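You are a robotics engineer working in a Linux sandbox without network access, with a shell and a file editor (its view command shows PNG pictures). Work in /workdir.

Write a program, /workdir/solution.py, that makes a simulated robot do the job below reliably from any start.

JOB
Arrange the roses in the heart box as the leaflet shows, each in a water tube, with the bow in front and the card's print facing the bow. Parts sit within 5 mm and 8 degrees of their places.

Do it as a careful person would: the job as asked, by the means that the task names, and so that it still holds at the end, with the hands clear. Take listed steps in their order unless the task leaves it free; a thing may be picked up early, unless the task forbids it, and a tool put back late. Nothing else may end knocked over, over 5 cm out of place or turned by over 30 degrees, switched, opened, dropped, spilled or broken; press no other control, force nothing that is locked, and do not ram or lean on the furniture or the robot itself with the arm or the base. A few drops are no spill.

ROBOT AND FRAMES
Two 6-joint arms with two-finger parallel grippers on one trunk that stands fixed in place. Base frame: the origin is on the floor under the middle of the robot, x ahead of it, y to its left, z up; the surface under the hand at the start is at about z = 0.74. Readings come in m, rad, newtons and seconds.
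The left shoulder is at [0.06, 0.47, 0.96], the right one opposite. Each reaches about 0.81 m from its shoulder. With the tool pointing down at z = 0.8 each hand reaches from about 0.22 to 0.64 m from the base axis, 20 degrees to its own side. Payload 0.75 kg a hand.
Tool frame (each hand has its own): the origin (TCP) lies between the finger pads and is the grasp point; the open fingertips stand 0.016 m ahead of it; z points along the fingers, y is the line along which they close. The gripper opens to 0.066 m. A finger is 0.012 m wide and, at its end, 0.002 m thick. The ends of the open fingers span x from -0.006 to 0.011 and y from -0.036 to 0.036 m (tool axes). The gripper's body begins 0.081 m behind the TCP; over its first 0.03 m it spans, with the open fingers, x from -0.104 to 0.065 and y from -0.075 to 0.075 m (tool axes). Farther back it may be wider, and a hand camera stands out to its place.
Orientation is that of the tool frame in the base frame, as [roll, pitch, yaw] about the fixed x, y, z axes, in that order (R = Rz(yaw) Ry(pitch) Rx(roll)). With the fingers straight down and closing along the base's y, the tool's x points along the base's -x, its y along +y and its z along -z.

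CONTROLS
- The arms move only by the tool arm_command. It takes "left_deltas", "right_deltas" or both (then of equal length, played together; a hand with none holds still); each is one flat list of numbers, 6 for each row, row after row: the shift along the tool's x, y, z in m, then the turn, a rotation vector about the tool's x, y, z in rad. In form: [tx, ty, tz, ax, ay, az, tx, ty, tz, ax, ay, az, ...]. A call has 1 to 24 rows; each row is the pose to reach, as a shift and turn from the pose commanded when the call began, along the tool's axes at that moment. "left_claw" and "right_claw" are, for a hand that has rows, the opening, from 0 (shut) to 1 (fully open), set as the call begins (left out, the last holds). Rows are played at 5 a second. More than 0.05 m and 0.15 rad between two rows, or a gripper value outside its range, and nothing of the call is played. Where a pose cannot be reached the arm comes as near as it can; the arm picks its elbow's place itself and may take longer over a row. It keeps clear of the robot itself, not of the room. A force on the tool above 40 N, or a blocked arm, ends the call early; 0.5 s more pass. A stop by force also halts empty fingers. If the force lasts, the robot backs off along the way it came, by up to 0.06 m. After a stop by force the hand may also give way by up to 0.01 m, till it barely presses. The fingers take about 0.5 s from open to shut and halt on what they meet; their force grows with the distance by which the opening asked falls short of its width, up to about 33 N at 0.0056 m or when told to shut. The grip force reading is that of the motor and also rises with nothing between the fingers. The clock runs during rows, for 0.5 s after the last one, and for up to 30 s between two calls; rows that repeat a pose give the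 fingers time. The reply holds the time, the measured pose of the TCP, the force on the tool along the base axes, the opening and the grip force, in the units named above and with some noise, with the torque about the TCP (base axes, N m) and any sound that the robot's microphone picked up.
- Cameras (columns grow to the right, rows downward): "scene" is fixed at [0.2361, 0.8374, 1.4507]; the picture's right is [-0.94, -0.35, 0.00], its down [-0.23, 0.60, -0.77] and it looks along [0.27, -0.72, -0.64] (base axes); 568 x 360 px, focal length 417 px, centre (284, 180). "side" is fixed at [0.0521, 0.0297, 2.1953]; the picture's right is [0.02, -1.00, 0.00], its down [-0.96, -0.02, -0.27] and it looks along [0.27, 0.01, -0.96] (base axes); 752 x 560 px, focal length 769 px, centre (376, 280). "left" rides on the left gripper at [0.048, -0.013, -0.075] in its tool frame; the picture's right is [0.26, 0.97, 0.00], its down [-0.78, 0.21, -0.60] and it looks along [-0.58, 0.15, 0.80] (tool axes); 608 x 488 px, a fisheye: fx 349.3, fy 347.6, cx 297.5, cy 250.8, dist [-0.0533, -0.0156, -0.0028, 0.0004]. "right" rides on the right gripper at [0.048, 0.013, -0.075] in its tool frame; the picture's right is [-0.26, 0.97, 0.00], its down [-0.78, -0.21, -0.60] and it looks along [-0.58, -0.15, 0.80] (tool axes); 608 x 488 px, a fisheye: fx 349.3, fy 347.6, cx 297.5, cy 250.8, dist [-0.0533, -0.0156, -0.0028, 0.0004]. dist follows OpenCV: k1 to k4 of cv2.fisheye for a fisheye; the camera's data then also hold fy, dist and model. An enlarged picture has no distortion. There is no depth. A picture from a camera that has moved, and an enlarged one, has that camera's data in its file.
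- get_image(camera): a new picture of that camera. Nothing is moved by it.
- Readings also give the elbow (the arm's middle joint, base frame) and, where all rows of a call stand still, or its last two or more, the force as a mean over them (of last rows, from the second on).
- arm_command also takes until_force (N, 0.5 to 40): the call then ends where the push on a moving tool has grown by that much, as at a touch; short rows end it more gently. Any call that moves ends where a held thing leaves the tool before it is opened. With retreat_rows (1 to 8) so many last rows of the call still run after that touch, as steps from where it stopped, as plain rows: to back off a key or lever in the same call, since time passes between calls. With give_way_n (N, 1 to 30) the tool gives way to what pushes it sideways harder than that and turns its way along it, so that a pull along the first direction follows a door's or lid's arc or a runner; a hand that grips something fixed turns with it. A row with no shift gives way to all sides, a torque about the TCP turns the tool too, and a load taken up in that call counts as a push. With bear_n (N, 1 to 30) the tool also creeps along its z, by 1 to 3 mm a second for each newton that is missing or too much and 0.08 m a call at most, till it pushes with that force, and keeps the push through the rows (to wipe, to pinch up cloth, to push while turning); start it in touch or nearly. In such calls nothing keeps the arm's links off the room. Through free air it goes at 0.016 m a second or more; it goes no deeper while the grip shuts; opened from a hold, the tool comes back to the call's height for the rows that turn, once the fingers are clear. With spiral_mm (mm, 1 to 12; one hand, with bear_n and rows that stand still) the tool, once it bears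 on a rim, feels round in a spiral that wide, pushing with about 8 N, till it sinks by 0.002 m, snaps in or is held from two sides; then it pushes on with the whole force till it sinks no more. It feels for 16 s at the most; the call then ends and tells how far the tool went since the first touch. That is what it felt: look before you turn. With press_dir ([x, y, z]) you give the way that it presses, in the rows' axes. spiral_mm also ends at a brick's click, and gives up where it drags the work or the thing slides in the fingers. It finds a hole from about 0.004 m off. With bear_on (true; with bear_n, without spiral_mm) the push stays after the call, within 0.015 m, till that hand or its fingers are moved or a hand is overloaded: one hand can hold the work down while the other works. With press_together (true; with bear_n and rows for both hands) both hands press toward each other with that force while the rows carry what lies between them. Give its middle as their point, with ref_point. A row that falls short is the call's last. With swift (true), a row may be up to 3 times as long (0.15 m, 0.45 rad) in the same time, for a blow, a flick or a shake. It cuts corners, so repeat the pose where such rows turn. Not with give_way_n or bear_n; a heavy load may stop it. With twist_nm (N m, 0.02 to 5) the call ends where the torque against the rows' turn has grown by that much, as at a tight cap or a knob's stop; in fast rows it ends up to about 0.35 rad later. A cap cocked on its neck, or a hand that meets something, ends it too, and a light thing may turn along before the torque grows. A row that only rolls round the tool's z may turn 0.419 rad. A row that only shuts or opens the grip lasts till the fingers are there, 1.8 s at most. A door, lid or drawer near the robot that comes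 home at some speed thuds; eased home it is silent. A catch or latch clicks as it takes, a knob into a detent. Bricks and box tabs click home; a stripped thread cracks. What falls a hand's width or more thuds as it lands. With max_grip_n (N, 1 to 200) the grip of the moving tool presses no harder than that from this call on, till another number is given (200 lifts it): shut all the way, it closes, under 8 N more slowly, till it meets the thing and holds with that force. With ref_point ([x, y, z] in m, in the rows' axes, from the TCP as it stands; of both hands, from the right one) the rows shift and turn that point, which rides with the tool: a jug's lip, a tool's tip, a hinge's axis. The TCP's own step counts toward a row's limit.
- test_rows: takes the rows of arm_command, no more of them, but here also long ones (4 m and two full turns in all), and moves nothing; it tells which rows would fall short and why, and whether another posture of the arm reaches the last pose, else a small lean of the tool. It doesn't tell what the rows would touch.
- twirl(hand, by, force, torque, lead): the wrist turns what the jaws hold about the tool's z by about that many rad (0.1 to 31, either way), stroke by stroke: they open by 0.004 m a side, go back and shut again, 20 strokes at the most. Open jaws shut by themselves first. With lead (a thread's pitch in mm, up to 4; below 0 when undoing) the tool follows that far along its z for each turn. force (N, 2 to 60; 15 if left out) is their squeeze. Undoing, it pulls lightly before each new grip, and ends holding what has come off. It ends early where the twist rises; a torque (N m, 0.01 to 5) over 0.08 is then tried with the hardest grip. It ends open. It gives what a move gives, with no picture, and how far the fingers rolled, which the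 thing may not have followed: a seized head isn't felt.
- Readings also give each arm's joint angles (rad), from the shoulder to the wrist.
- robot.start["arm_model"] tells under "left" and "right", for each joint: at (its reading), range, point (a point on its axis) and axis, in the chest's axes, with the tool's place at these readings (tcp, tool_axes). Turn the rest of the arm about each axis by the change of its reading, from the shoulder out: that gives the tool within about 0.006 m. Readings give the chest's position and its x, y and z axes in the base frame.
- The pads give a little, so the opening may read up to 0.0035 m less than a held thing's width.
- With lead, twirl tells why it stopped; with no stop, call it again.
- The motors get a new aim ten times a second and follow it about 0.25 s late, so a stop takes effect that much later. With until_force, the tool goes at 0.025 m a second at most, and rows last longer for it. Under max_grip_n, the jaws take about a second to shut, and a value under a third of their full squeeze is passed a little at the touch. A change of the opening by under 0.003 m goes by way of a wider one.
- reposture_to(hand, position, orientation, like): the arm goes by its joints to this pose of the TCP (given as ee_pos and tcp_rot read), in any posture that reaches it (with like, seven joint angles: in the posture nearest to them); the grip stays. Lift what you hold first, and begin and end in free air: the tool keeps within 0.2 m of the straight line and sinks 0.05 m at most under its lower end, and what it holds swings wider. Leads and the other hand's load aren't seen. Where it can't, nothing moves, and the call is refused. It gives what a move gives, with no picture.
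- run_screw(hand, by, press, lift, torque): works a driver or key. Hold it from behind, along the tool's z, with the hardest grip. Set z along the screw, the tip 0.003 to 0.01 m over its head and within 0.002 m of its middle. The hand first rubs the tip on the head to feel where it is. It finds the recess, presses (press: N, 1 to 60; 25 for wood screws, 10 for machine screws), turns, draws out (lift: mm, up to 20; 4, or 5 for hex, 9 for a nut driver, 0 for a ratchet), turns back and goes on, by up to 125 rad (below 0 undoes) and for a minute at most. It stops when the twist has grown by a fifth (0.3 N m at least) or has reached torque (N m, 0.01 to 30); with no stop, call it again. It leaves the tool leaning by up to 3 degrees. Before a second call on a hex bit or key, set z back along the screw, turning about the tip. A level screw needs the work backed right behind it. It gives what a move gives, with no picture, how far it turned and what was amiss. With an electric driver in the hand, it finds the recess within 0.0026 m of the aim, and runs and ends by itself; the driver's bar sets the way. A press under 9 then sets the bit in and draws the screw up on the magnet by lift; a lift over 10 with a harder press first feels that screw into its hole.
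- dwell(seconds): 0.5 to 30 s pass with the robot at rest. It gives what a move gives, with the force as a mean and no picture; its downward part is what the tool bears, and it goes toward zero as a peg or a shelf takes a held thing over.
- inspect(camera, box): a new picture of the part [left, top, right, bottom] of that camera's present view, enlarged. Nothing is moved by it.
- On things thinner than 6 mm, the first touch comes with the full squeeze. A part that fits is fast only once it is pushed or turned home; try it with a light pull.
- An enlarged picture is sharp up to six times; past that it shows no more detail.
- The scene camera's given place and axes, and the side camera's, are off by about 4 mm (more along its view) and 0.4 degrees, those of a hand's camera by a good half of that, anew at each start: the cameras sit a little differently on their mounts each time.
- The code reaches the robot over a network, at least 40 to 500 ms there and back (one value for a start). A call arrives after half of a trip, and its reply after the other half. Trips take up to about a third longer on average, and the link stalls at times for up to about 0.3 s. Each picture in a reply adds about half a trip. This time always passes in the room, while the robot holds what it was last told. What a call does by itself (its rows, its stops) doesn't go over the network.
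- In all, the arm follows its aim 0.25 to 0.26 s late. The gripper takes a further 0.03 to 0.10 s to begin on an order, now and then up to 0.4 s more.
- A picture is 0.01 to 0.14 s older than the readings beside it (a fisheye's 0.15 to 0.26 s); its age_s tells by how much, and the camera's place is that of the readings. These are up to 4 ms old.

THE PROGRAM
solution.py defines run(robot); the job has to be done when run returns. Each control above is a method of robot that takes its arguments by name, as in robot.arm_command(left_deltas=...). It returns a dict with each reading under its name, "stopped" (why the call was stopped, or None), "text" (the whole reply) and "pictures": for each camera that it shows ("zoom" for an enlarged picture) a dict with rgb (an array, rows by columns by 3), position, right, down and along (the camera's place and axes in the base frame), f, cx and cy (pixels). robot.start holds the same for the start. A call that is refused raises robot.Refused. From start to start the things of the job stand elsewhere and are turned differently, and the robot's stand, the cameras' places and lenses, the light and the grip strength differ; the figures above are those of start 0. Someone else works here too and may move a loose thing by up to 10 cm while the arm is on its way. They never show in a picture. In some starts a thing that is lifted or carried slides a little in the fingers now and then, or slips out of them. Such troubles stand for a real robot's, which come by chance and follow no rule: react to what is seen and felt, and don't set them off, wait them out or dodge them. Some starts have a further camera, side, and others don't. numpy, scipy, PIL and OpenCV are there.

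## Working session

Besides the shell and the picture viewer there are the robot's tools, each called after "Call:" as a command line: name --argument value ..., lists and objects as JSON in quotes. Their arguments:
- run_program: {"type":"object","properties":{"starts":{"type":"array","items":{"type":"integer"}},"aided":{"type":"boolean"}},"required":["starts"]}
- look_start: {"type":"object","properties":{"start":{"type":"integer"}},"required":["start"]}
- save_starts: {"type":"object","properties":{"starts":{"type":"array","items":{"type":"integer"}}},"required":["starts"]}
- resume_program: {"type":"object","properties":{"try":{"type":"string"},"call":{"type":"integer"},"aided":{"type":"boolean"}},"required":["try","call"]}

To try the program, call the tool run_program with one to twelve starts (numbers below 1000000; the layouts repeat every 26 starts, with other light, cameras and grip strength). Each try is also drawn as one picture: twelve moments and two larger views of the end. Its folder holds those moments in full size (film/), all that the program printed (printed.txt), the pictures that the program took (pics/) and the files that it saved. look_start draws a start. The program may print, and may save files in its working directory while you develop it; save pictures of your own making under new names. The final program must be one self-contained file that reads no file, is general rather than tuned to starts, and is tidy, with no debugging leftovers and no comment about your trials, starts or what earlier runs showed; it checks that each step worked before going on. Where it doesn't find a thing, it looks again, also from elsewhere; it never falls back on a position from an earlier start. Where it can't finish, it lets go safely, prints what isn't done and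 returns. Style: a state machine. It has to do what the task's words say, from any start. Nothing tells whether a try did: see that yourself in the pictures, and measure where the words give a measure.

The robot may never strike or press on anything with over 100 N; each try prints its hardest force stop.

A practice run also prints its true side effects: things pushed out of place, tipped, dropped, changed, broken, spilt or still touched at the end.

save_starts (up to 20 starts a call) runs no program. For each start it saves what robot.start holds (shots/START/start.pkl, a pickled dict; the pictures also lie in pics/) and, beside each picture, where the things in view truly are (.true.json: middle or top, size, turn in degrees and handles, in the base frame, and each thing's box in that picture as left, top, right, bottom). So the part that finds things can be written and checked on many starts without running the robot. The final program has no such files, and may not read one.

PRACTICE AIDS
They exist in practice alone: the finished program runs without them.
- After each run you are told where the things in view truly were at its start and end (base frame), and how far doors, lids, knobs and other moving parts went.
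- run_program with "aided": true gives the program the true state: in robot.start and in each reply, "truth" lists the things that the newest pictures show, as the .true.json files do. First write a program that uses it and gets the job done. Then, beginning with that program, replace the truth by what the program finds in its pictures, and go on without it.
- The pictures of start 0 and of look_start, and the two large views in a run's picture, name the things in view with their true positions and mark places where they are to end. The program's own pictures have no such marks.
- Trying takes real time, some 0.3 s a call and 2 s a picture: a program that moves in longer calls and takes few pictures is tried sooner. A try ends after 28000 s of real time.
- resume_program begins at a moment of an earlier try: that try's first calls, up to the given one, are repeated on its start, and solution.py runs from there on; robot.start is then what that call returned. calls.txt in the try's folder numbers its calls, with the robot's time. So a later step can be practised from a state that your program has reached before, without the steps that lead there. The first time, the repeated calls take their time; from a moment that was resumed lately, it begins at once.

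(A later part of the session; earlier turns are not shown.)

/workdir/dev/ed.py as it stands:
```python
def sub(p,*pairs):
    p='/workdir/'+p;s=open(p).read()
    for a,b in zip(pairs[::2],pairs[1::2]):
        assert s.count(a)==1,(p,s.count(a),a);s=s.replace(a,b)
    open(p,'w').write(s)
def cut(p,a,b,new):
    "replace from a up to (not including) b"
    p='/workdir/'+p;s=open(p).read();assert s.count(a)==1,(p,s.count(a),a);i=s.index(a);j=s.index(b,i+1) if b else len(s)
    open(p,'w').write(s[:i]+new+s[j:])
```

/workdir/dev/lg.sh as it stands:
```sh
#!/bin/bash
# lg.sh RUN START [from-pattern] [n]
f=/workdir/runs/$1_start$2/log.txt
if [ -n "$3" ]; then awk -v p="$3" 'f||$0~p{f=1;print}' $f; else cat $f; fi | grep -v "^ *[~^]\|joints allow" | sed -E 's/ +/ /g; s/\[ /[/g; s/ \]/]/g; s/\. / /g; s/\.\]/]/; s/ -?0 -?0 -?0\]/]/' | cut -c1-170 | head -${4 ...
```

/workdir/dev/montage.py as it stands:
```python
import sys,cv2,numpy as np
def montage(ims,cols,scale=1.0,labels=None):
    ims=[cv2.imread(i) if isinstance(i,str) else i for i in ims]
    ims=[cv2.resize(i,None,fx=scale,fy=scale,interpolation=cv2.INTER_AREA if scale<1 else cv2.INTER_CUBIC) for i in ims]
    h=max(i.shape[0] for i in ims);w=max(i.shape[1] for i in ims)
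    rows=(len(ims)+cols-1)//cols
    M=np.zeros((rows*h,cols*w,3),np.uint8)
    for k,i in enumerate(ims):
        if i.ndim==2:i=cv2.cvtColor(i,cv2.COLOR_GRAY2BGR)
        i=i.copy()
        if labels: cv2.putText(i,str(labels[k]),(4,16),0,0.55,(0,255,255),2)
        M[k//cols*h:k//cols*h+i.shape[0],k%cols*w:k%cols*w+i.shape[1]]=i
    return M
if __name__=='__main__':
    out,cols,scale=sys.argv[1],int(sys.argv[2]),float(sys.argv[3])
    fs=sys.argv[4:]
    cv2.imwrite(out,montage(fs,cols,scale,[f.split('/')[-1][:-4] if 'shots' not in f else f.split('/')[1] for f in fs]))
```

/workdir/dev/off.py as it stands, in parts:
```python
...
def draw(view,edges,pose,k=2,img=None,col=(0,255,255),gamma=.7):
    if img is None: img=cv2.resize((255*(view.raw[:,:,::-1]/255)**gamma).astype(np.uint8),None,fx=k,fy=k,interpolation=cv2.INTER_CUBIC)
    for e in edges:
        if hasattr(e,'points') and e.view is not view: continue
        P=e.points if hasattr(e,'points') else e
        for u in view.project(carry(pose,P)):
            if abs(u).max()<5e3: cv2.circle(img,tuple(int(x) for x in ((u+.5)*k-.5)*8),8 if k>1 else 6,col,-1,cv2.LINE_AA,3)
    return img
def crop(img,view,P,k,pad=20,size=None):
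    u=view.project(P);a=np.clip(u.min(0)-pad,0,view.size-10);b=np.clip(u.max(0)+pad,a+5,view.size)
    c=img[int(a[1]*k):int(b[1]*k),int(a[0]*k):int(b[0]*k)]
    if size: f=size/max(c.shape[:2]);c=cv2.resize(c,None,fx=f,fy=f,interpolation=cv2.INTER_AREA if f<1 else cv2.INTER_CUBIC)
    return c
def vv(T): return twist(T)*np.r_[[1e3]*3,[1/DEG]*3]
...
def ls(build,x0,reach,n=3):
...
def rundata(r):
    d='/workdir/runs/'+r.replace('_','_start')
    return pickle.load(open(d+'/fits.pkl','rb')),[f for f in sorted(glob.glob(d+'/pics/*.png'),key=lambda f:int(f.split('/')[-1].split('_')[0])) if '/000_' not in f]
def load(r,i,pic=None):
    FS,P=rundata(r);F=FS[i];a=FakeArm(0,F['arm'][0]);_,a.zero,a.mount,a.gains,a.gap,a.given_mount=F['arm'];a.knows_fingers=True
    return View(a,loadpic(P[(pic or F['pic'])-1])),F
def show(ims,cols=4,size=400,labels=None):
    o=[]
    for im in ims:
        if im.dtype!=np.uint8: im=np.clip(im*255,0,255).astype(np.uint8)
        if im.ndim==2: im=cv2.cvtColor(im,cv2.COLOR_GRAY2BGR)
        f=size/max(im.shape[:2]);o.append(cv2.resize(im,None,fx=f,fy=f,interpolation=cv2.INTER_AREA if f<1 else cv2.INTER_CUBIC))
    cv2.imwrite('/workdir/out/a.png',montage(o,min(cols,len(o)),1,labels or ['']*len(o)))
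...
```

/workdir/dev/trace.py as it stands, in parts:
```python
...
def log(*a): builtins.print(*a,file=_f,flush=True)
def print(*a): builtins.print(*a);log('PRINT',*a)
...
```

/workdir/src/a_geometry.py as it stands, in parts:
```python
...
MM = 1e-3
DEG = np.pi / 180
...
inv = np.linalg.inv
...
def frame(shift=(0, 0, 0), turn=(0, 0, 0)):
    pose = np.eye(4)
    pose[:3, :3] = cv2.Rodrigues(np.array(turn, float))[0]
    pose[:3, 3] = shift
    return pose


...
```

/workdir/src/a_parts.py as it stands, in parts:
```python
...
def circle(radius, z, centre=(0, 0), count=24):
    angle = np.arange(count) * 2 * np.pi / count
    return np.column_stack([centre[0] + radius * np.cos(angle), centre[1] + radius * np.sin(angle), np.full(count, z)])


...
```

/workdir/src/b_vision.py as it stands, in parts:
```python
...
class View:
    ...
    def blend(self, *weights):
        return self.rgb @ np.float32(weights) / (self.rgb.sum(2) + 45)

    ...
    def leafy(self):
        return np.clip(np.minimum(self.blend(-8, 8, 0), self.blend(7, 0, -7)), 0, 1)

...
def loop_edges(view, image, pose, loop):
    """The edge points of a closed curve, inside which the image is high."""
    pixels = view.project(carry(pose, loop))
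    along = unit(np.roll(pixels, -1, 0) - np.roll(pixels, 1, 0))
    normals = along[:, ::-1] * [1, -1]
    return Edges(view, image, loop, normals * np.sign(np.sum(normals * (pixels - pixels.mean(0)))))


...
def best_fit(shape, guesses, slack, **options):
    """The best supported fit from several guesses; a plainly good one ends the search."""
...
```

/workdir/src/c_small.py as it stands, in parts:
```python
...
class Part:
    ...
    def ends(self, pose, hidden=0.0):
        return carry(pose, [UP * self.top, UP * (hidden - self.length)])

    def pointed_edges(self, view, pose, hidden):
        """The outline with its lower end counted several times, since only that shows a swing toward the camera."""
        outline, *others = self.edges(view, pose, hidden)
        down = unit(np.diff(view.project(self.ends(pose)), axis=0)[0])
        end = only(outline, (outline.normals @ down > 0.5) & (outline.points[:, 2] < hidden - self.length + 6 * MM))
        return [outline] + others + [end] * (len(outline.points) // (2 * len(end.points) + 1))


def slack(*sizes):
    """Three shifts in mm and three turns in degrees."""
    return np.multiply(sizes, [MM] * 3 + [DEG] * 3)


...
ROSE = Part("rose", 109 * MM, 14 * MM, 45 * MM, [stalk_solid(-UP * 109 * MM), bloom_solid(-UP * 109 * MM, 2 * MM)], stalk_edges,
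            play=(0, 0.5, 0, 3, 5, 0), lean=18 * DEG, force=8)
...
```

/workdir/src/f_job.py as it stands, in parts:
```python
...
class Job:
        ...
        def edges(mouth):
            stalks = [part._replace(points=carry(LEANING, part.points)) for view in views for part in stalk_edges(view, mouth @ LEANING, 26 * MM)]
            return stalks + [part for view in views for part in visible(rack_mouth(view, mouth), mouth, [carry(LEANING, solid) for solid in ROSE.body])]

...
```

Call:
run_program --starts '[26,28,34,37,38,42]' --aided true

```text
start 26: the program ran to its end; ended at 563 s after 388 calls; force stops 0; side effects: heart rose on the floor; picture: runs/016_start26/film.png
truly, at the start (base frame, m): heart box middle [0.541, 0.025, 0.783], turned -86.0 degrees; tube insert middle [0.587, 0.368, 0.765], turned -77.0 degrees; capped water tube middle [0.328, 0.103, 0.785], turned -86.0 degrees; short red rose middle [0.54, -0.278, 0.81], turned -101.0 degrees; capped water tube middle [0.331, 0.055, 0.785], turned -86.0 degrees; short pink rose middle [0.476, -0.186, 0.81], turned -54.0 degrees; capped water tube middle [0.334, 0.008, 0.785], turned -86.0 degrees; short pink rose middle [0.618, -0.294, 0.81], turned -7.0 degrees; capped water tube middle [0.337, -0.04, 0.785], turned -86.0 degrees; short white rose middle [0.447, -0.342, 0.81], turned 40.0 degrees; capped water tube middle [0.376, 0.107, 0.785], turned -86.0 degrees; short red rose middle [0.526, -0.357, 0.81], turned 87.0 degrees; capped water tube middle [0.379, 0.059, 0.785], turned -86.0 degrees; short red rose middle [0.463, -0.263, 0.81], turned 134.0 degrees; capped water tube middle [0.382, 0.011, 0.785], turned -86.0 degrees; short red rose middle [0.604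, -0.373, 0.81], turned -179.0 degrees
truly, at the end (base frame, m): heart box middle [0.512, 0.369, 0.783], turned -90.0 degrees; tube insert middle [0.513, 0.367, 0.769], turned -90.0 degrees; capped water tube middle [0.589, 0.329, 0.784], turned -44.0 degrees; short red rose middle [0.54, -0.278, 0.81], turned -101.0 degrees; capped water tube middle [0.589, 0.406, 0.784], turned -30.0 degrees; short pink rose middle [0.304, -0.117, 0.014], turned 73.0 degrees; capped water tube middle [0.55, 0.29, 0.784], turned -27.0 degrees; short pink rose middle [0.511, 0.329, 0.815], turned -60.0 degrees; capped water tube middle [0.549, 0.445, 0.784], turned -33.0 degrees; short white rose middle [0.55, 0.368, 0.815], turned -38.0 degrees; capped water tube middle [0.549, 0.367, 0.784], turned -45.0 degrees; short red rose middle [0.526, -0.357, 0.81], turned 87.0 degrees; capped water tube middle [0.511, 0.328, 0.784], turned -46.0 degrees; short red rose middle [0.463, -0.263, 0.81], turned 134.0 degrees; capped water tube middle [0.511, 0.406, 0.784], turned -42.0 degrees; short red rose middle [0.604, -0.373, 0.81], turned -179.0 degrees

start 28: the program ran to its end; ended at 1220 s after 700 calls; force stops 0; side effects: heart rose on the floor; heart rose broken; picture: runs/016_start28/film.png
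truly, at the start (base frame, m): heart box middle [0.501, 0.162, 0.783], turned -106.0 degrees; tube insert middle [0.513, 0.523, 0.765], turned -177.0 degrees; capped water tube middle [0.255, 0.189, 0.785], turned -88.0 degrees; short red rose middle [0.51, -0.138, 0.81], turned -64.0 degrees; capped water tube middle [0.257, 0.141, 0.785], turned -88.0 degrees; short pink rose middle [0.403, -0.104, 0.81], turned -17.0 degrees; capped water tube middle [0.258, 0.093, 0.785], turned -88.0 degrees; short pink rose middle [0.582, -0.104, 0.81], turned 30.0 degrees; capped water tube middle [0.259, 0.045, 0.785], turned -88.0 degrees; short white rose middle [0.475, -0.245, 0.81], turned 77.0 degrees; capped water tube middle [0.303, 0.19, 0.785], turned -88.0 degrees; short red rose middle [0.547, -0.21, 0.81], turned 124.0 degrees; capped water tube middle [0.305, 0.142, 0.785], turned -88.0 degrees; short red rose middle [0.439, -0.173, 0.81], turned 171.0 degrees; capped water tube middle [0.306, 0.094, 0.785], turned -88.0 degrees; short red rose middle [0.618, -0.176, 0.81], turned -142.0 degrees
truly, at the end (base frame, m): heart box middle [0.47, 0.213, 0.783], turned -91.0 degrees; tube insert middle [0.469, 0.213, 0.769], turned -91.0 degrees; capped water tube middle [0.544, 0.172, 0.784], turned -37.0 degrees; short red rose middle [0.505, 0.135, 0.815], turned -49.0 degrees; capped water tube middle [0.545, 0.25, 0.784], turned -32.0 degrees; short pink rose middle [0.466, 0.174, 0.815], turned -45.0 degrees; capped water tube middle [0.504, 0.134, 0.784], turned -46.0 degrees; short pink rose middle [0.467, 0.252, 0.815], turned 25.0 degrees; capped water tube middle [0.508, 0.29, 0.784], turned -45.0 degrees; short white rose middle [0.506, 0.212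, 0.815], turned 84.0 degrees; capped water tube middle [0.506, 0.212, 0.784], turned -44.0 degrees; short red rose middle [0.546, 0.25, 0.815], turned -177.0 degrees; capped water tube middle [0.466, 0.174, 0.784], turned -46.0 degrees; short red rose middle [0.543, 0.172, 0.815], turned 117.0 degrees; capped water tube middle [0.468, 0.252, 0.784], turned -38.0 degrees; short red rose middle [0.508, 0.29, 0.815], turned -145.0 degrees

start 34: the program ran to its end; ended at 644 s after 392 calls; force stops 0; side effects: none; picture: runs/016_start34/film.png
truly, at the start (base frame, m): heart box middle [0.544, 0.18, 0.783], turned -90.0 degrees; tube insert middle [0.57, 0.441, 0.765], turned -80.0 degrees; capped water tube middle [0.338, 0.248, 0.785], turned -86.0 degrees; short red rose middle [0.577, -0.068, 0.81], turned -83.0 degrees; capped water tube middle [0.341, 0.2, 0.785], turned -86.0 degrees; short pink rose middle [0.487, 0.0, 0.81], turned -36.0 degrees; capped water tube middle [0.345, 0.152, 0.785], turned -86.0 degrees; short pink rose middle [0.656, -0.059, 0.81], turned 11.0 degrees; capped water tube middle [0.348, 0.104, 0.785], turned -86.0 degrees; short white rose middle [0.508, -0.157, 0.81], turned 58.0 degrees; capped water tube middle [0.386, 0.251, 0.785], turned -86.0 degrees; short red rose middle [0.588, -0.147, 0.81], turned 105.0 degrees; capped water tube middle [0.389, 0.204, 0.785], turned -86.0 degrees; short red rose middle [0.498, -0.078, 0.81], turned 152.0 degrees; capped water tube middle [0.393, 0.156, 0.785], turned -86.0 degrees; short red rose middle [0.667, -0.138, 0.81], turned -161.0 degrees
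truly, at the end (base frame, m): heart box middle [0.542, 0.417, 0.783], turned -89.0 degrees; tube insert middle [0.543, 0.416, 0.769], turned -89.0 degrees; capped water tube middle [0.62, 0.379, 0.784], turned -42.0 degrees; short red rose middle [0.577, -0.068, 0.81], turned -83.0 degrees; capped water tube middle [0.618, 0.456, 0.784], turned -42.0 degrees; short pink rose middle [0.542, 0.377, 0.815], turned 73.0 degrees; capped water tube middle [0.582, 0.339, 0.784], turned -42.0 degrees; short pink rose middle [0.329, 0.083, 0.797], turned 173.0 degrees; capped water tube middle [0.578, 0.495, 0.784], turned -34.0 degrees; short white rose middle [0.579, 0.417, 0.815], turned -168.0 degrees; capped water tube middle [0.58, 0.417, 0.784], turned -44.0 degrees; short red rose middle [0.588, -0.147, 0.81], turned 105.0 degrees; capped water tube middle [0.542, 0.377, 0.784], turned -45.0 degrees; short red rose middle [0.498, -0.078, 0.81], turned 152.0 degrees; capped water tube middle [0.54, 0.455, 0.784], turned -42.0 degrees; short red rose middle [0.667, -0.138, 0.81], turned -161.0 degrees

start 37: the program ran to its end; ended at 198 s after 116 calls; force stops 0; side effects: none; picture: runs/016_start37/film.png
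truly, at the start (base frame, m): heart box middle [0.608, 0.071, 0.783], turned -89.0 degrees; tube insert middle [0.576, 0.368, 0.765], turned 85.0 degrees; capped water tube middle [0.361, 0.1, 0.785], turned -91.0 degrees; short red rose middle [0.6, -0.239, 0.81], turned -81.0 degrees; capped water tube middle [0.36, 0.052, 0.785], turned -91.0 degrees; short pink rose middle [0.508, -0.174, 0.81], turned -34.0 degrees; capped water tube middle [0.359, 0.004, 0.785], turned -91.0 degrees; short pink rose middle [0.678, -0.227, 0.81], turned 13.0 degrees; capped water tube middle [0.358, -0.044, 0.785], turned -91.0 degrees; short white rose middle [0.534, -0.33, 0.81], turned 60.0 degrees; capped water tube middle [0.409, 0.099, 0.785], turned -91.0 degrees; short red rose middle [0.613, -0.318, 0.81], turned 107.0 degrees; capped water tube middle [0.408, 0.051, 0.785], turned -91.0 degrees; short red rose middle [0.522, -0.251, 0.81], turned 154.0 degrees; capped water tube middle [0.407, 0.003, 0.785], turned -91.0 degrees; short red rose middle [0.692, -0.306, 0.81], turned -159.0 degrees
truly, at the end (base frame, m): heart box middle [0.608, 0.071, 0.783], turned -89.0 degrees; tube insert middle [0.662, 0.333, 0.765], turned 83.0 degrees; capped water tube middle [0.361, 0.1, 0.785], turned -91.0 degrees; short red rose middle [0.6, -0.239, 0.81], turned -81.0 degrees; capped water tube middle [0.36, 0.052, 0.785], turned -91.0 degrees; short pink rose middle [0.508, -0.174, 0.81], turned -34.0 degrees; capped water tube middle [0.359, 0.004, 0.785], turned -91.0 degrees; short pink rose middle [0.678, -0.227, 0.81], turned 13.0 degrees; capped water tube middle [0.358, -0.044, 0.785], turned -91.0 degrees; short white rose middle [0.534, -0.33, 0.81],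 turned 60.0 degrees; capped water tube middle [0.409, 0.099, 0.785], turned -91.0 degrees; short red rose middle [0.613, -0.318, 0.81], turned 107.0 degrees; capped water tube middle [0.408, 0.051, 0.785], turned -91.0 degrees; short red rose middle [0.522, -0.251, 0.81], turned 154.0 degrees; capped water tube middle [0.407, 0.003, 0.785], turned -91.0 degrees; short red rose middle [0.692, -0.306, 0.81], turned -159.0 degrees

start 38: the program ran to its end; ended at 417 s after 315 calls; force stops 0; side effects: none; picture: runs/016_start38/film.png
truly, at the start (base frame, m): heart box middle [0.617, 0.131, 0.783], turned -97.0 degrees; tube insert middle [0.641, 0.408, 0.765], turned -87.0 degrees; capped water tube middle [0.384, 0.202, 0.785], turned -90.0 degrees; short red rose middle [0.611, -0.149, 0.81], turned -108.0 degrees; capped water tube middle [0.384, 0.154, 0.785], turned -90.0 degrees; short pink rose middle [0.558, -0.05, 0.81], turned -61.0 degrees; capped water tube middle [0.384, 0.106, 0.785], turned -90.0 degrees; short pink rose middle [0.686, -0.174, 0.81], turned -14.0 degrees; capped water tube middle [0.384, 0.058, 0.785], turned -90.0 degrees; short white rose middle [0.511, -0.201, 0.81], turned 33.0 degrees; capped water tube middle [0.432, 0.202, 0.785], turned -90.0 degrees; short red rose middle [0.587, -0.225, 0.81], turned 80.0 degrees; capped water tube middle [0.432, 0.154, 0.785], turned -90.0 degrees; short red rose middle [0.536, -0.125, 0.81], turned 127.0 degrees; capped water tube middle [0.432, 0.106, 0.785], turned -90.0 degrees; short red rose middle [0.662, -0.251, 0.81], turned 174.0 degrees
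truly, at the end (base frame, m): heart box middle [0.545, 0.485, 0.783], turned -91.0 degrees; tube insert middle [0.546, 0.483, 0.769], turned -92.0 degrees; capped water tube middle [0.621, 0.442, 0.784], turned -47.0 degrees; short red rose middle [0.611, -0.149, 0.81], turned -108.0 degrees; capped water tube middle [0.623, 0.52, 0.784], turned -49.0 degrees; short pink rose middle [0.558, -0.05, 0.81], turned -61.0 degrees; capped water tube middle [0.581, 0.404, 0.784], turned -47.0 degrees; short pink rose middle [0.686, -0.174, 0.81], turned -14.0 degrees; capped water tube middle [0.585, 0.56, 0.784], turned -47.0 degrees; short white rose middle [0.511, -0.201, 0.81], turned 33.0 degrees; capped water tube middle [0.583, 0.482, 0.784], turned -42.0 degrees; short red rose middle [0.587, -0.225, 0.81], turned 80.0 degrees; capped water tube middle [0.543, 0.444, 0.784], turned -42.0 degrees; short red rose middle [0.536, -0.125, 0.81], turned 127.0 degrees; capped water tube middle [0.545, 0.522, 0.784], turned -47.0 degrees; short red rose middle [0.662, -0.251, 0.81], turned 174.0 degrees

start 42: the program ran to its end; ended at 528 s after 303 calls; force stops 0; side effects: heart rose is still touched; picture: runs/016_start42/film.png
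truly, at the start (base frame, m): heart box middle [0.467, -0.052, 0.783], turned -97.0 degrees; tube insert middle [0.492, 0.271, 0.765], turned -90.0 degrees; capped water tube middle [0.237, 0.057, 0.785], turned -95.0 degrees; short red rose middle [0.473, -0.323, 0.81], turned -92.0 degrees; capped water tube middle [0.233, 0.01, 0.785], turned -95.0 degrees; short pink rose middle [0.395, -0.241, 0.81], turned -45.0 degrees; capped water tube middle [0.228, -0.038, 0.785], turned -95.0 degrees; short pink rose middle [0.552, -0.326, 0.81], turned 2.0 degrees; capped water tube middle [0.224, -0.086, 0.785], turned -95.0 degrees; short white rose middle [0.391, -0.4, 0.81], turned 49.0 degrees; capped water tube middle [0.285, 0.053, 0.785], turned -95.0 degrees; short red rose middle [0.471, -0.403, 0.81], turned 96.0 degrees; capped water tube middle [0.28, 0.005, 0.785], turned -95.0 degrees; short red rose middle [0.394, -0.32, 0.81], turned 143.0 degrees; capped water tube middle [0.276, -0.043, 0.785], turned -95.0 degrees; short red rose middle [0.55, -0.407, 0.81], turned -170.0 degrees
truly, at the end (base frame, m): heart box middle [0.422, 0.143, 0.783], turned -89.0 degrees; tube insert middle [0.422, 0.141, 0.769], turned -89.0 degrees; capped water tube middle [0.498, 0.103, 0.784], turned -50.0 degrees; short red rose middle [0.473, -0.323, 0.81], turned -92.0 degrees; capped water tube middle [0.497, 0.181, 0.784], turned -25.0 degrees; short pink rose middle [0.395, -0.241, 0.81], turned -45.0 degrees; capped water tube middle [0.459, 0.064, 0.784], turned -37.0 degrees; short pink rose middle [0.552, -0.326, 0.81], turned 2.0 degrees; capped water tube middle [0.457, 0.22, 0.784], turned -31.0 degrees; short white rose middle [0.218, 0.039, 0.798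], turned -178.0 degrees; capped water tube middle [0.459, 0.142, 0.784], turned -40.0 degrees; short red rose middle [0.471, -0.403, 0.81], turned 96.0 degrees; capped water tube middle [0.42, 0.102, 0.784], turned -38.0 degrees; short red rose middle [0.394, -0.32, 0.81], turned 143.0 degrees; capped water tube middle [0.419, 0.18, 0.784], turned -33.0 degrees; short red rose middle [0.55, -0.407, 0.81], turned -170.0 degrees
```

```bash
cd /workdir; cat > dev/tr.sh <<'E'
#!/bin/bash
# tr.sh RUN : troubles per start
for d in /workdir/runs/$1_start*; do echo "== ${d##*start}"; awk '/^STATE/{s=$0; sub(/^STATE /,"",s); sub(/ cpu.*/,"",s)} /TROUBLE|STOPPED|CRASH|PRINT|^END|Error/{print s " |" $0} /TEXT/{print s " |" substr($0,1,110)}' $d/log.txt | sed -E 's/ +/ /g' | cut -c1-190 | head -${2:-14}; done
E
chmod +x dev/tr.sh; dev/tr.sh 016
```

```text
== 26
pass_rose rose 2 (pink) t=394 call 279 | TEXT 407.6 heard: thud, thud
take_over_rose rose 2 (pink) t=418 call 295 | TROUBLE the rose is not where it was
take_rose rose 3 (pink) t=526 call 352 | TROUBLE no pink rose is to be seen
take_rose rose 3 (pink) t=537 call 363 | TROUBLE no pink rose is to be seen
take_rose rose 3 (pink) t=548 call 374 | TROUBLE no pink rose is to be seen
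take_rose rose 3 (pink) t=559 call 385 | TROUBLE no pink rose is to be seen
take_rose rose 3 (pink) t=559 call 385 |END t=563
== 28
pass_rose rose 1 (white) t=398 call 238 | TROUBLE the rose does not go in
pass_rose rose 1 (white) t=423 call 253 | TROUBLE the rose does not go in
pass_rose rose 3 (pink) t=595 call 348 | TROUBLE the rose does not go in
pass_rose rose 3 (pink) t=620 call 363 | TROUBLE the rose does not go in
pass_rose rose 6 (red) t=878 call 503 | TROUBLE the rose does not go in
take_over_rose rose 6 (red) t=919 call 527 | TROUBLE the rose is not where it was
pass_rose rose 6 (red) t=964 call 552 | TROUBLE the rose does not go in
pass_rose rose 6 (red) t=998 call 572 | TEXT 1047.3 heard: thud, thud
take_rose rose 8 (red) t=1166 call 664 | TROUBLE no red rose is to be seen
take_rose rose 8 (red) t=1183 call 675 | TROUBLE no red rose is to be seen
take_rose rose 8 (red) t=1198 call 686 | TROUBLE no red rose is to be seen
take_rose rose 8 (red) t=1214 call 697 | TROUBLE no red rose is to be seen
take_rose rose 8 (red) t=1214 call 697 |END t=1220
== 34
take_over_rose rose 3 (pink) t=579 call 353 | TROUBLE the rose is not where it was
take_rose rose 3 (pink) t=608 call 367 | TROUBLE no pink rose is to be seen
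take_rose rose 3 (pink) t=623 call 378 | TROUBLE no pink rose is to be seen
take_rose rose 3 (pink) t=638 call 389 | TROUBLE no pink rose is to be seen
take_rose rose 3 (pink) t=638 call 389 |END t=644
== 37
take_insert the insert t=84 call 54 | TROUBLE the insert is not where it was
take_insert the insert t=108 call 69 | TEXT 134.1 left hand out of reach, approached as far as the arm can: row 4 (row 4: joint 2 at its end (1 is 
take_insert the insert t=108 call 69 | TROUBLE the left arm stopped: out of reach
take_insert the insert t=142 call 88 | TEXT 165.9 left hand out of reach, approached as far as the arm can: row 5 (row 5: joint 2 at its end (1 is 
take_insert the insert t=142 call 88 | TROUBLE the left arm stopped: out of reach
take_insert the insert t=174 call 105 | TEXT 197.5 left hand out of reach, approached as far as the arm can: row 5 (row 5: joint 2 at its end (1 is 
take_insert the insert t=174 call 105 | TROUBLE the left arm stopped: out of reach
take_insert the insert t=174 call 105 |END t=198
== 38
check_part the card holder t=338 call 240 | TROUBLE the card holder is not in its place
take_holder the card holder t=354 call 255 | TROUBLE the card holder is not where it should be
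take_holder the card holder t=383 call 283 | TROUBLE the card holder is not where it should be
take_holder the card holder t=413 call 311 | TROUBLE the card holder is not where it should be
take_holder the card holder t=413 call 311 |END t=417
== 42
take_over_rose rose 1 (white) t=425 call 249 | TROUBLE the rose does not stand in the tube rack
take_rose rose 1 (white) t=446 call 261 | TROUBLE the fingers missed the rose
take_rose rose 1 (white) t=477 call 278 | TROUBLE the fingers missed the rose
take_rose rose 1 (white) t=509 call 295 | TROUBLE the fingers missed the rose
take_rose rose 1 (white) t=509 call 295 |END t=528
```

```bash
cd /workdir; dev/lg.sh 016 26 "STATE take_holder" 95
```

```text
STATE take_holder the card holder t=282 call 206 cpu 18
 fit#94 recognise pick block sup 0.83 n 84 [0.2 -0.6 1.4 0 0 1.3]
 fit#95 examine sup 0.94 n 197 [0.8 -1 0 1.1 -0.5 2.3]
 settle [0.3 0.3 -1 0.1 -0.2 -0.2]
 grip 27.4
 move left take_holder [-0.6 0.8 -0.7 0 0.2 -0.1] gap 27.4
STATE set_part the card holder t=293 call 213 cpu 18
 fit#96 fit_held sup 0.97 n 297 [0 -0 -0.1 -0.6 0.3 -1.7]
 fit#97 sight sup 0.89 n 64 [0.1 -1.1 0]
 settle [-0.2 -0.7 -0.6 -0 0.2 -0.1]
 move left enter [1.2 -0.2 -0 -0.1 0.2 0.3] gap 27.4
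 fit#98 fit_held sup 0.82 n 285 [0 -0.3 0.3 0.4 0.5 -0.1]
 off 0.3
 move left seat [1.3 -0.1 -0 -0.1 0.2 0.3] gap 27.4
STATE check_part the card holder t=306 call 223 cpu 19
 fit#99 height_over sup 0.77 n 177 [0 0 4.7 -0.1 0 -3.6]
 move left seated [3.3 0.5 6.3 -0.1 -0.8 -0.1] gap 0.0
 fit#100 height_over sup 0.73 n 177 [0 2.3 3 -0.5 -0 0.4]
STATE take_rose rose 1 (white) t=311 call 229 cpu 19
 fit#101 recognise rose rack sup 1.00 n 43 [-1.8 0.4 3.1]
 fit#102 bloom white sup 0.99 n 0 [-0 0 0]
 settle [-0.6 -0.5 -0.9 -0.2 -0 -0.3]
 grip 44.2
 move right take_rose [0.6 -0.4 -0.1 -0 0.1 0.1] gap 44.2
STATE pass_rose rose 1 (white) t=324 call 237 cpu 20
 fit#103 fit_held sup 0.83 n 180 [-0 1 0 -1.3 -3.8 0.2]
 fit#104 sight sup 0.57 n 40 [-0.6 0.8 0]
 settle [0.2 0.1 0.2 -0 -0.1 -0.1]
 move right enter [-0.7 0.5 0.9 -0.2 -0.2 -0] gap 44.2
 fit#105 fit_held sup 0.88 n 137 [0 0.4 0 -0.6 -5.4 -0]
 off 8.8
 move right seat [-0.5 1.1 0.3 -0 -0.1 -0.1] gap 44.2
 TRUTH short white rose [0.313, -0.019, 0.797] 112.0 42
STATE take_over_rose rose 1 (white) t=338 call 248 cpu 20
 fit#106 take_over_rose sup 0.77 n 121 [0.5 1.6 0 0 2 -6.9]
 fit#107 take_over_rose sup 0.73 n 218 [1.1 -3.3 0 -0 -0.7 6.1]
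 settle [-0.2 0.4 -1.3 0.2 0.1 -0.2]
 grip 44.9
 move left take_over_rose [1.8 0.5 1.1 -0.5 -0.2 -0] gap 44.9
STATE set_part rose 1 (white) t=359 call 257 cpu 21
 fit#108 fit_held sup 0.96 n 191 [0 0.1 0 -0.1 1.6 -0]
 fit#109 sight sup 1.00 n 57 [-0.1 0.1 0]
 settle [0.9 -0.7 -0.3 0.2 -0.2 -0.1]
 move left enter [0.6 -1 -1.2 -0 0.2 0.1] gap 44.9
 fit#110 fit_held sup 0.92 n 162 [0 0.3 0 0 -0.6 0]
 off 1.5
 move left seat [0 -0.2 -0.8 -0.2 0.1 -0.1] gap 44.9
STATE check_part rose 1 (white) t=379 call 267 cpu 21
 fit#111 bloom white sup 0.96 n 0 [-0 0 0]
 TRUTH short white rose [0.55, 0.368, 0.815] -38.0 1
STATE take_rose rose 2 (pink) t=379 call 269 cpu 21
 fit#112 recognise rose rack sup 1.00 n 62 [-0.1 2.5 1.6 0 0 0.1]
 fit#113 bloom pink sup 0.89 n 0 [0 -0 0]
 settle [-1 -0.3 -0.5 -0.2 0.3 0]
 grip 46.2
 move right take_rose [1.1 -1.5 0.2 0 -0.1 -0.1] gap 46.2
STATE pass_rose rose 2 (pink) t=394 call 279 cpu 22
 fit#114 fit_held sup 0.90 n 118 [0 0.4 -0 -4.3 -8.4 -0.2]
 fit#115 sight sup 0.57 n 40 [-0.4 0.7 0]
 fit#116 fit_held sup 0.90 n 130 [0 0.6 0 -0.3 0.1 -0]
 fit#117 sight sup 0.56 n 40 [-0.1 -0.6 0]
 settle [0.1 0.5 1.5 0.3 -0.1 -0.1]
 move right enter [2.4 -0.8 -0.4 -0.2 -0 0.1] gap 45.9
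 fit#118 fit_held sup 0.81 n 144 [0 0.4 0 -2.2 5.7 0.1]
 off 10.8
 move right seat [1.1 -0.1 0.4 -0.1 -0 0.1] gap 45.9
 TEXT 407.6 heard: thud, thud
 TRUTH short pink rose [0.304, -0.117, 0.014] 73.0 79
STATE take_over_rose rose 2 (pink) t=409 call 292 cpu 23
 fit#119 take_over_rose sup 0.78 n 18 [0.7 1.5 0 -0 -0.1 -30]
STATE take_over_rose rose 2 (pink) t=418 call 295 cpu 23
 fit#120 take_over_rose sup 0.93 n 15 [1.4 -3 0 -0 0 29.7]
 fit#121 take_over_rose sup 0.25 n 184 [0.2 -0.2 0 -0 3.7 5.6]
 TROUBLE the rose is not where it was
STATE recover rose 2 (pink) t=439 call 301 cpu 24
 move left recover [-0.2 -0.6 0.3 0.1 0.1 -0] gap 66.0
 fit#122 recognise box sup 0.84 n 145 [-1.5 0.2 2.8 0 0 0.6]
STATE take_rose rose 2 (pink) t=456 call 310 cpu 24
 fit#123 recognise rose rack sup 1.00 n 63 [0.2 0.4 1.6 0 0 0.2]
 fit#124 bloom pink sup 0.90 n 0 [-0 0 0]
 settle [0.4 -0.1 0.4 0.1 -0.1 0.1]
 grip 45.9
 move right take_rose [0.3 -0.7 0.4 -0 0.1 -0] gap 45.9
STATE pass_rose rose 2 (pink) t=470 call 319 cpu 25
 fit#125 fit_held sup 0.88 n 173 [0 0.7 0 -1.1 -6.3 -0.1]
 fit#126 sight sup 0.62 n 40 [-0.1 0.3 0]
 fit#127 fit_held sup 0.79 n 176 [-0 0.4 0 0.1 1.3 -0]
 fit#128 sight sup 0.57 n 40 [-0.3 -0 0]
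 settle [1.2 0 0.2 -0.1 -0 0.2]
 move right enter [0.1 -0 0 -0.1 -0.1 -0.3] gap 45.9
 fit#129 fit_held sup 0.84 n 118 [-0 0.3 0 -0.3 -4.4 -0]
 off 6.7
 move right seat [-1.6 0.3 0.3 -0.1 -0 -0.2] gap 45.9
 TRUTH short pink rose [0.313, -0.019, 0.797] 83.0 43
STATE take_over_rose rose 2 (pink) t=485 call 331 cpu 26
```

```bash
cd /workdir; python3 dev/fits.py 016_26:103..107,114..118,119,99 -w -s 400 -c 4
```

```text
(no output)
```

View /workdir/out/a.png

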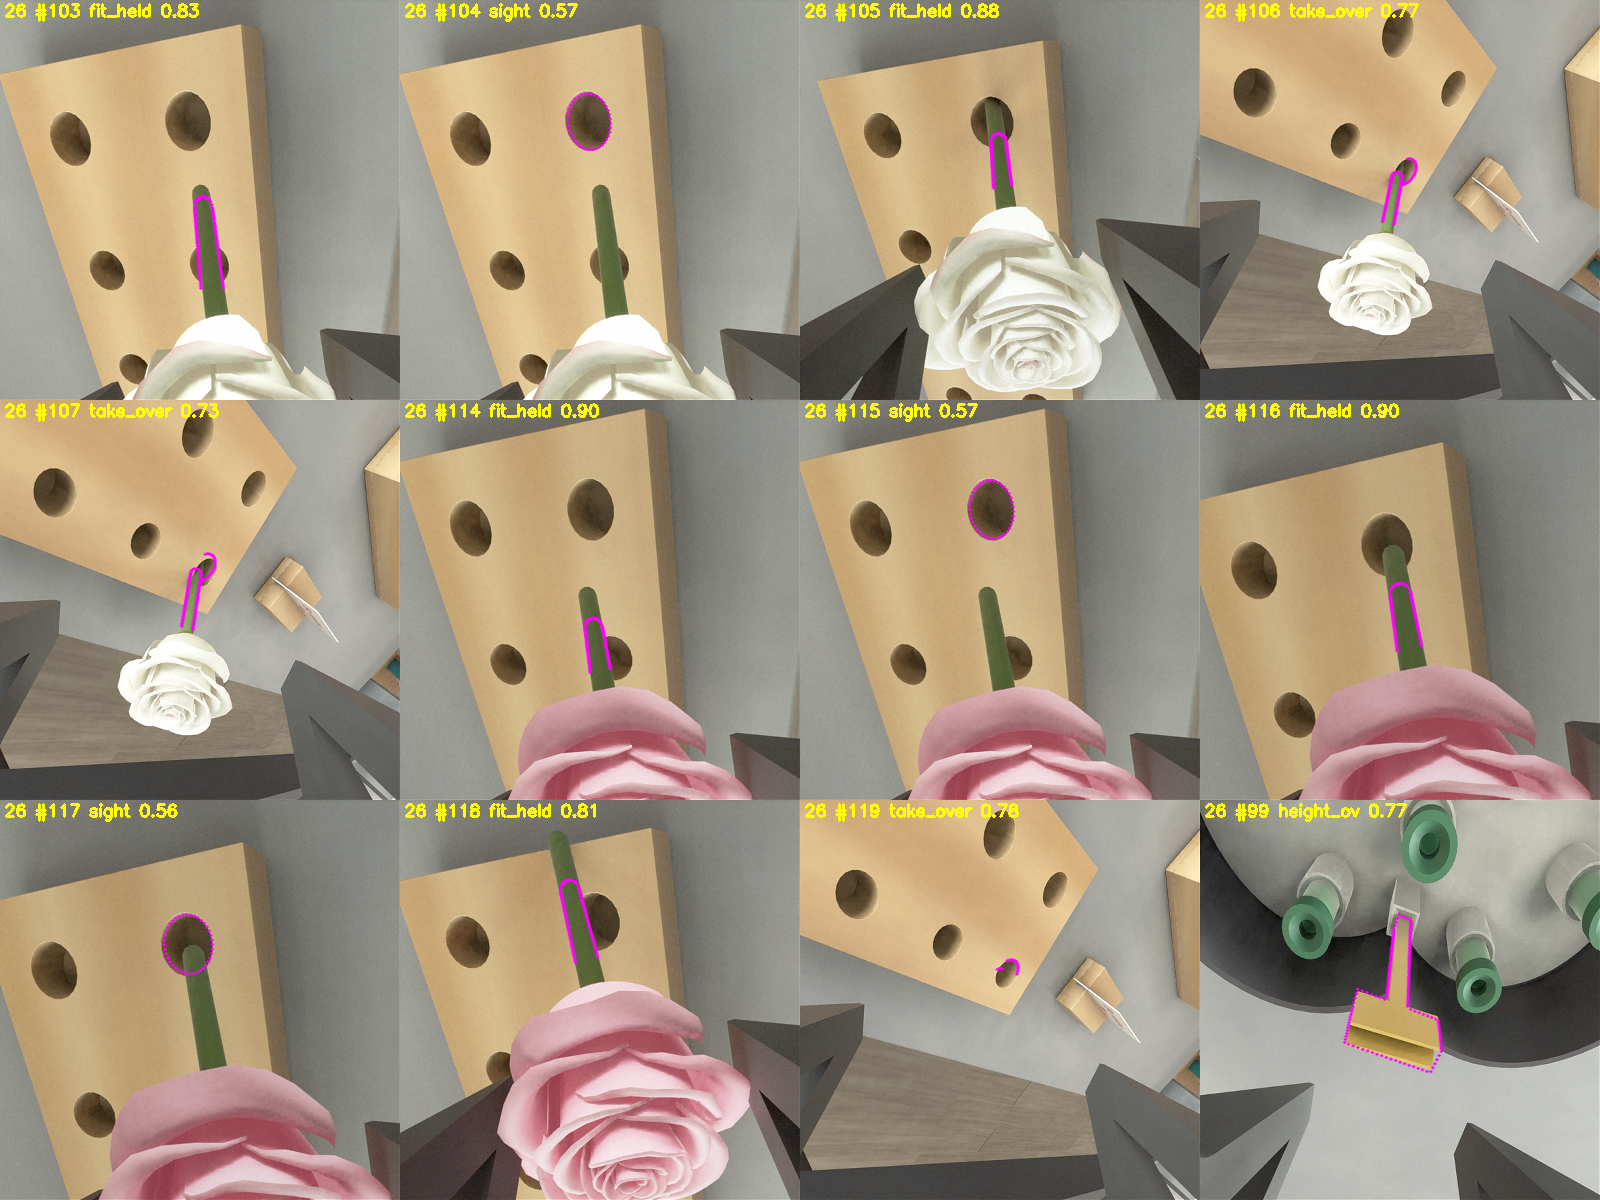

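```bash
cd /workdir; cat > /tmp/t.py <<'E'
exec(open('/workdir/dev/off.py').read())
ims=[]
L=[('016_26',114),('016_26',116),('016_26',108)]
for r in ('016_28','016_34','016_42'):
    FS,_=rundata(r);L+=[(r,[i for i,F in enumerate(FS) if F['who']=='fit_held' and F['state']=='pass_rose'][0])]
for r,i in L:
    v,F=load(r,i);ims.append([v.raw[:,:,::-1],v.leafy,.5+v.blend(-4,4,0)])
show([x[k] for k in range(3) for x in ims],6,270)
E
python3 /tmp/t.py
```

```text
(no output)
```

View /workdir/out/a.png

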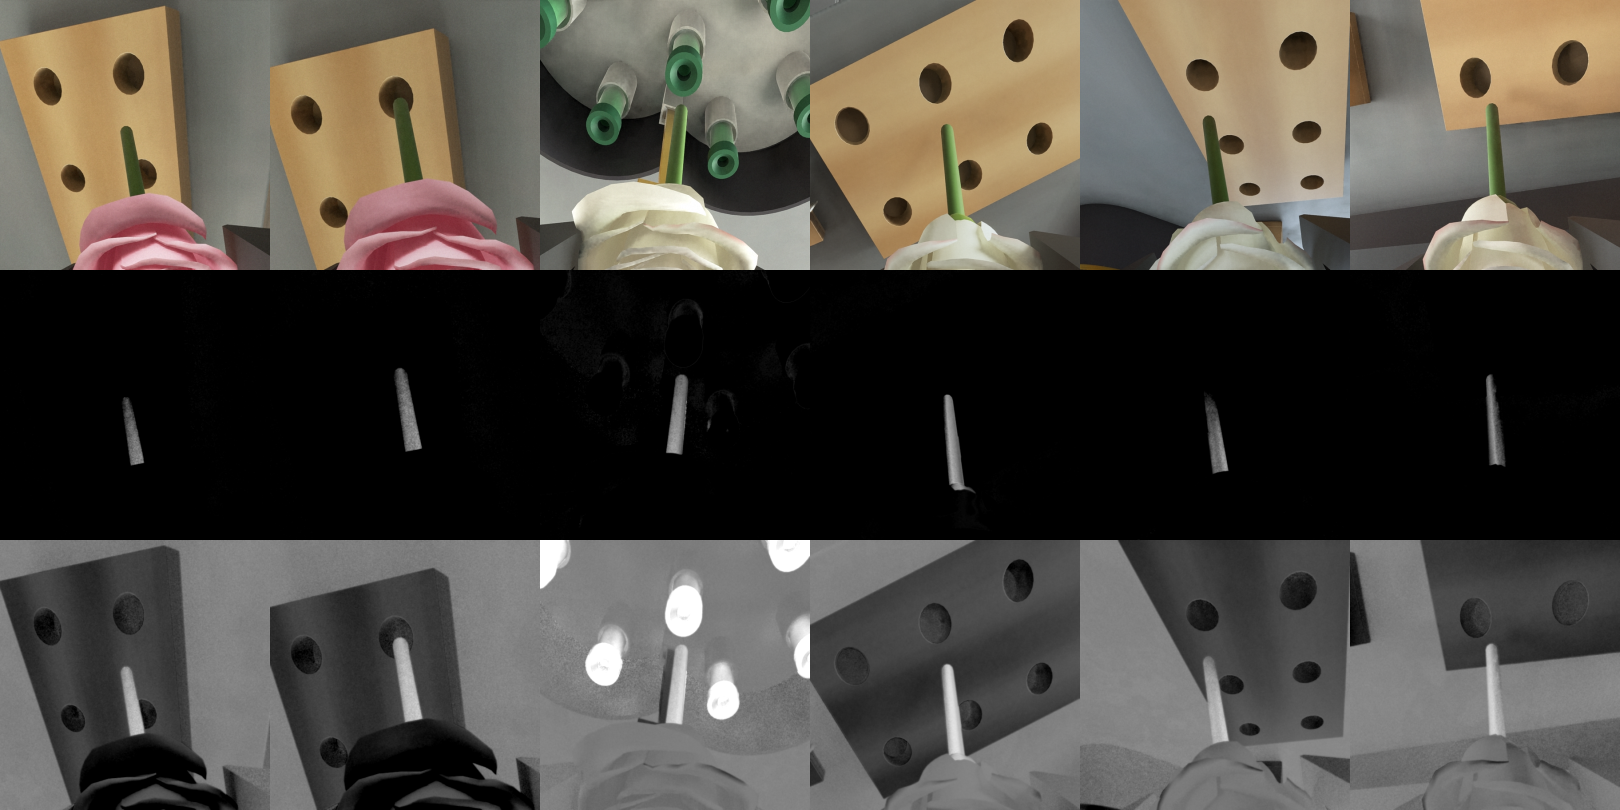

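```bash
cd /workdir; python3 - <<'E'
exec(open('dev/ed.py').read())
sub('src/b_vision.py','return np.clip(np.minimum(self.blend(-8, 8, 0), self.blend(7, 0, -7)), 0, 1)','return cv2.GaussianBlur(np.minimum(self.blend(-3, 3, 0), self.blend(3, 0, -3)), (0, 0), 1.3)')
E
cat > dev/t33.py <<'E'
exec(open('/workdir/dev/off.py').read())
ims=[];L=[];R=[]
for r in sys.argv[1:]:
    FS,_=rundata(r)
    for i,F in enumerate(FS[:-1]):
        if F['who']=='fit_held' and FS[i+1]['who']=='sight' and F['arm'][4]>.035:
            v,F=load(r,i);g=[F['guess']@frame(turn=(0,a*DEG,0)) for a in sorted(range(-21,22,3),key=abs)]
            f=best_fit(lambda p:ROSE.pointed_edges(v,p,0),g,slack(*ROSE.play))
            ims.append(crop(draw(v,ROSE.edges(v,f.pose,0),f.pose,1,col=(255,0,255)),v,ROSE.ends(f.pose)[1:],1,70));L.append('%d %.2f %.0f'%(i,f.support,vv(inv(F['guess'])@f.pose)[4]))
            if F['state']=='pass_rose':
                P=FS[i+1]['pose'];R.append(ls(lambda x:[(loop_edges(v,-v.light,P,circle(x[0]*MM,0,x[1:]*MM,40)),P)],[8,0,0],.002)[0])
print(np.array(R));show(ims,11,140,L)
E
python3 dev/t33.py 016_26 016_28 016_34 016_42
```

```text
[8.42 8.42 8.47 8.41 8.48 8.51 8.54 8.51 8.51 8.53 8.52 8.52 8.52 8.51 8.53 8.52 8.53 8.52 8.51 8.52 8.52 8.51 8.5  8.53 8.53 8.5  8.52 8.53 8.53 8.53 8.51 8.54 8.51
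 8.52 8.52 8.53 8.52 8.48 8.5  8.48 8.52 8.53 8.52 8.43 8.45 8.43 8.45 8.56 8.58 8.57]
```

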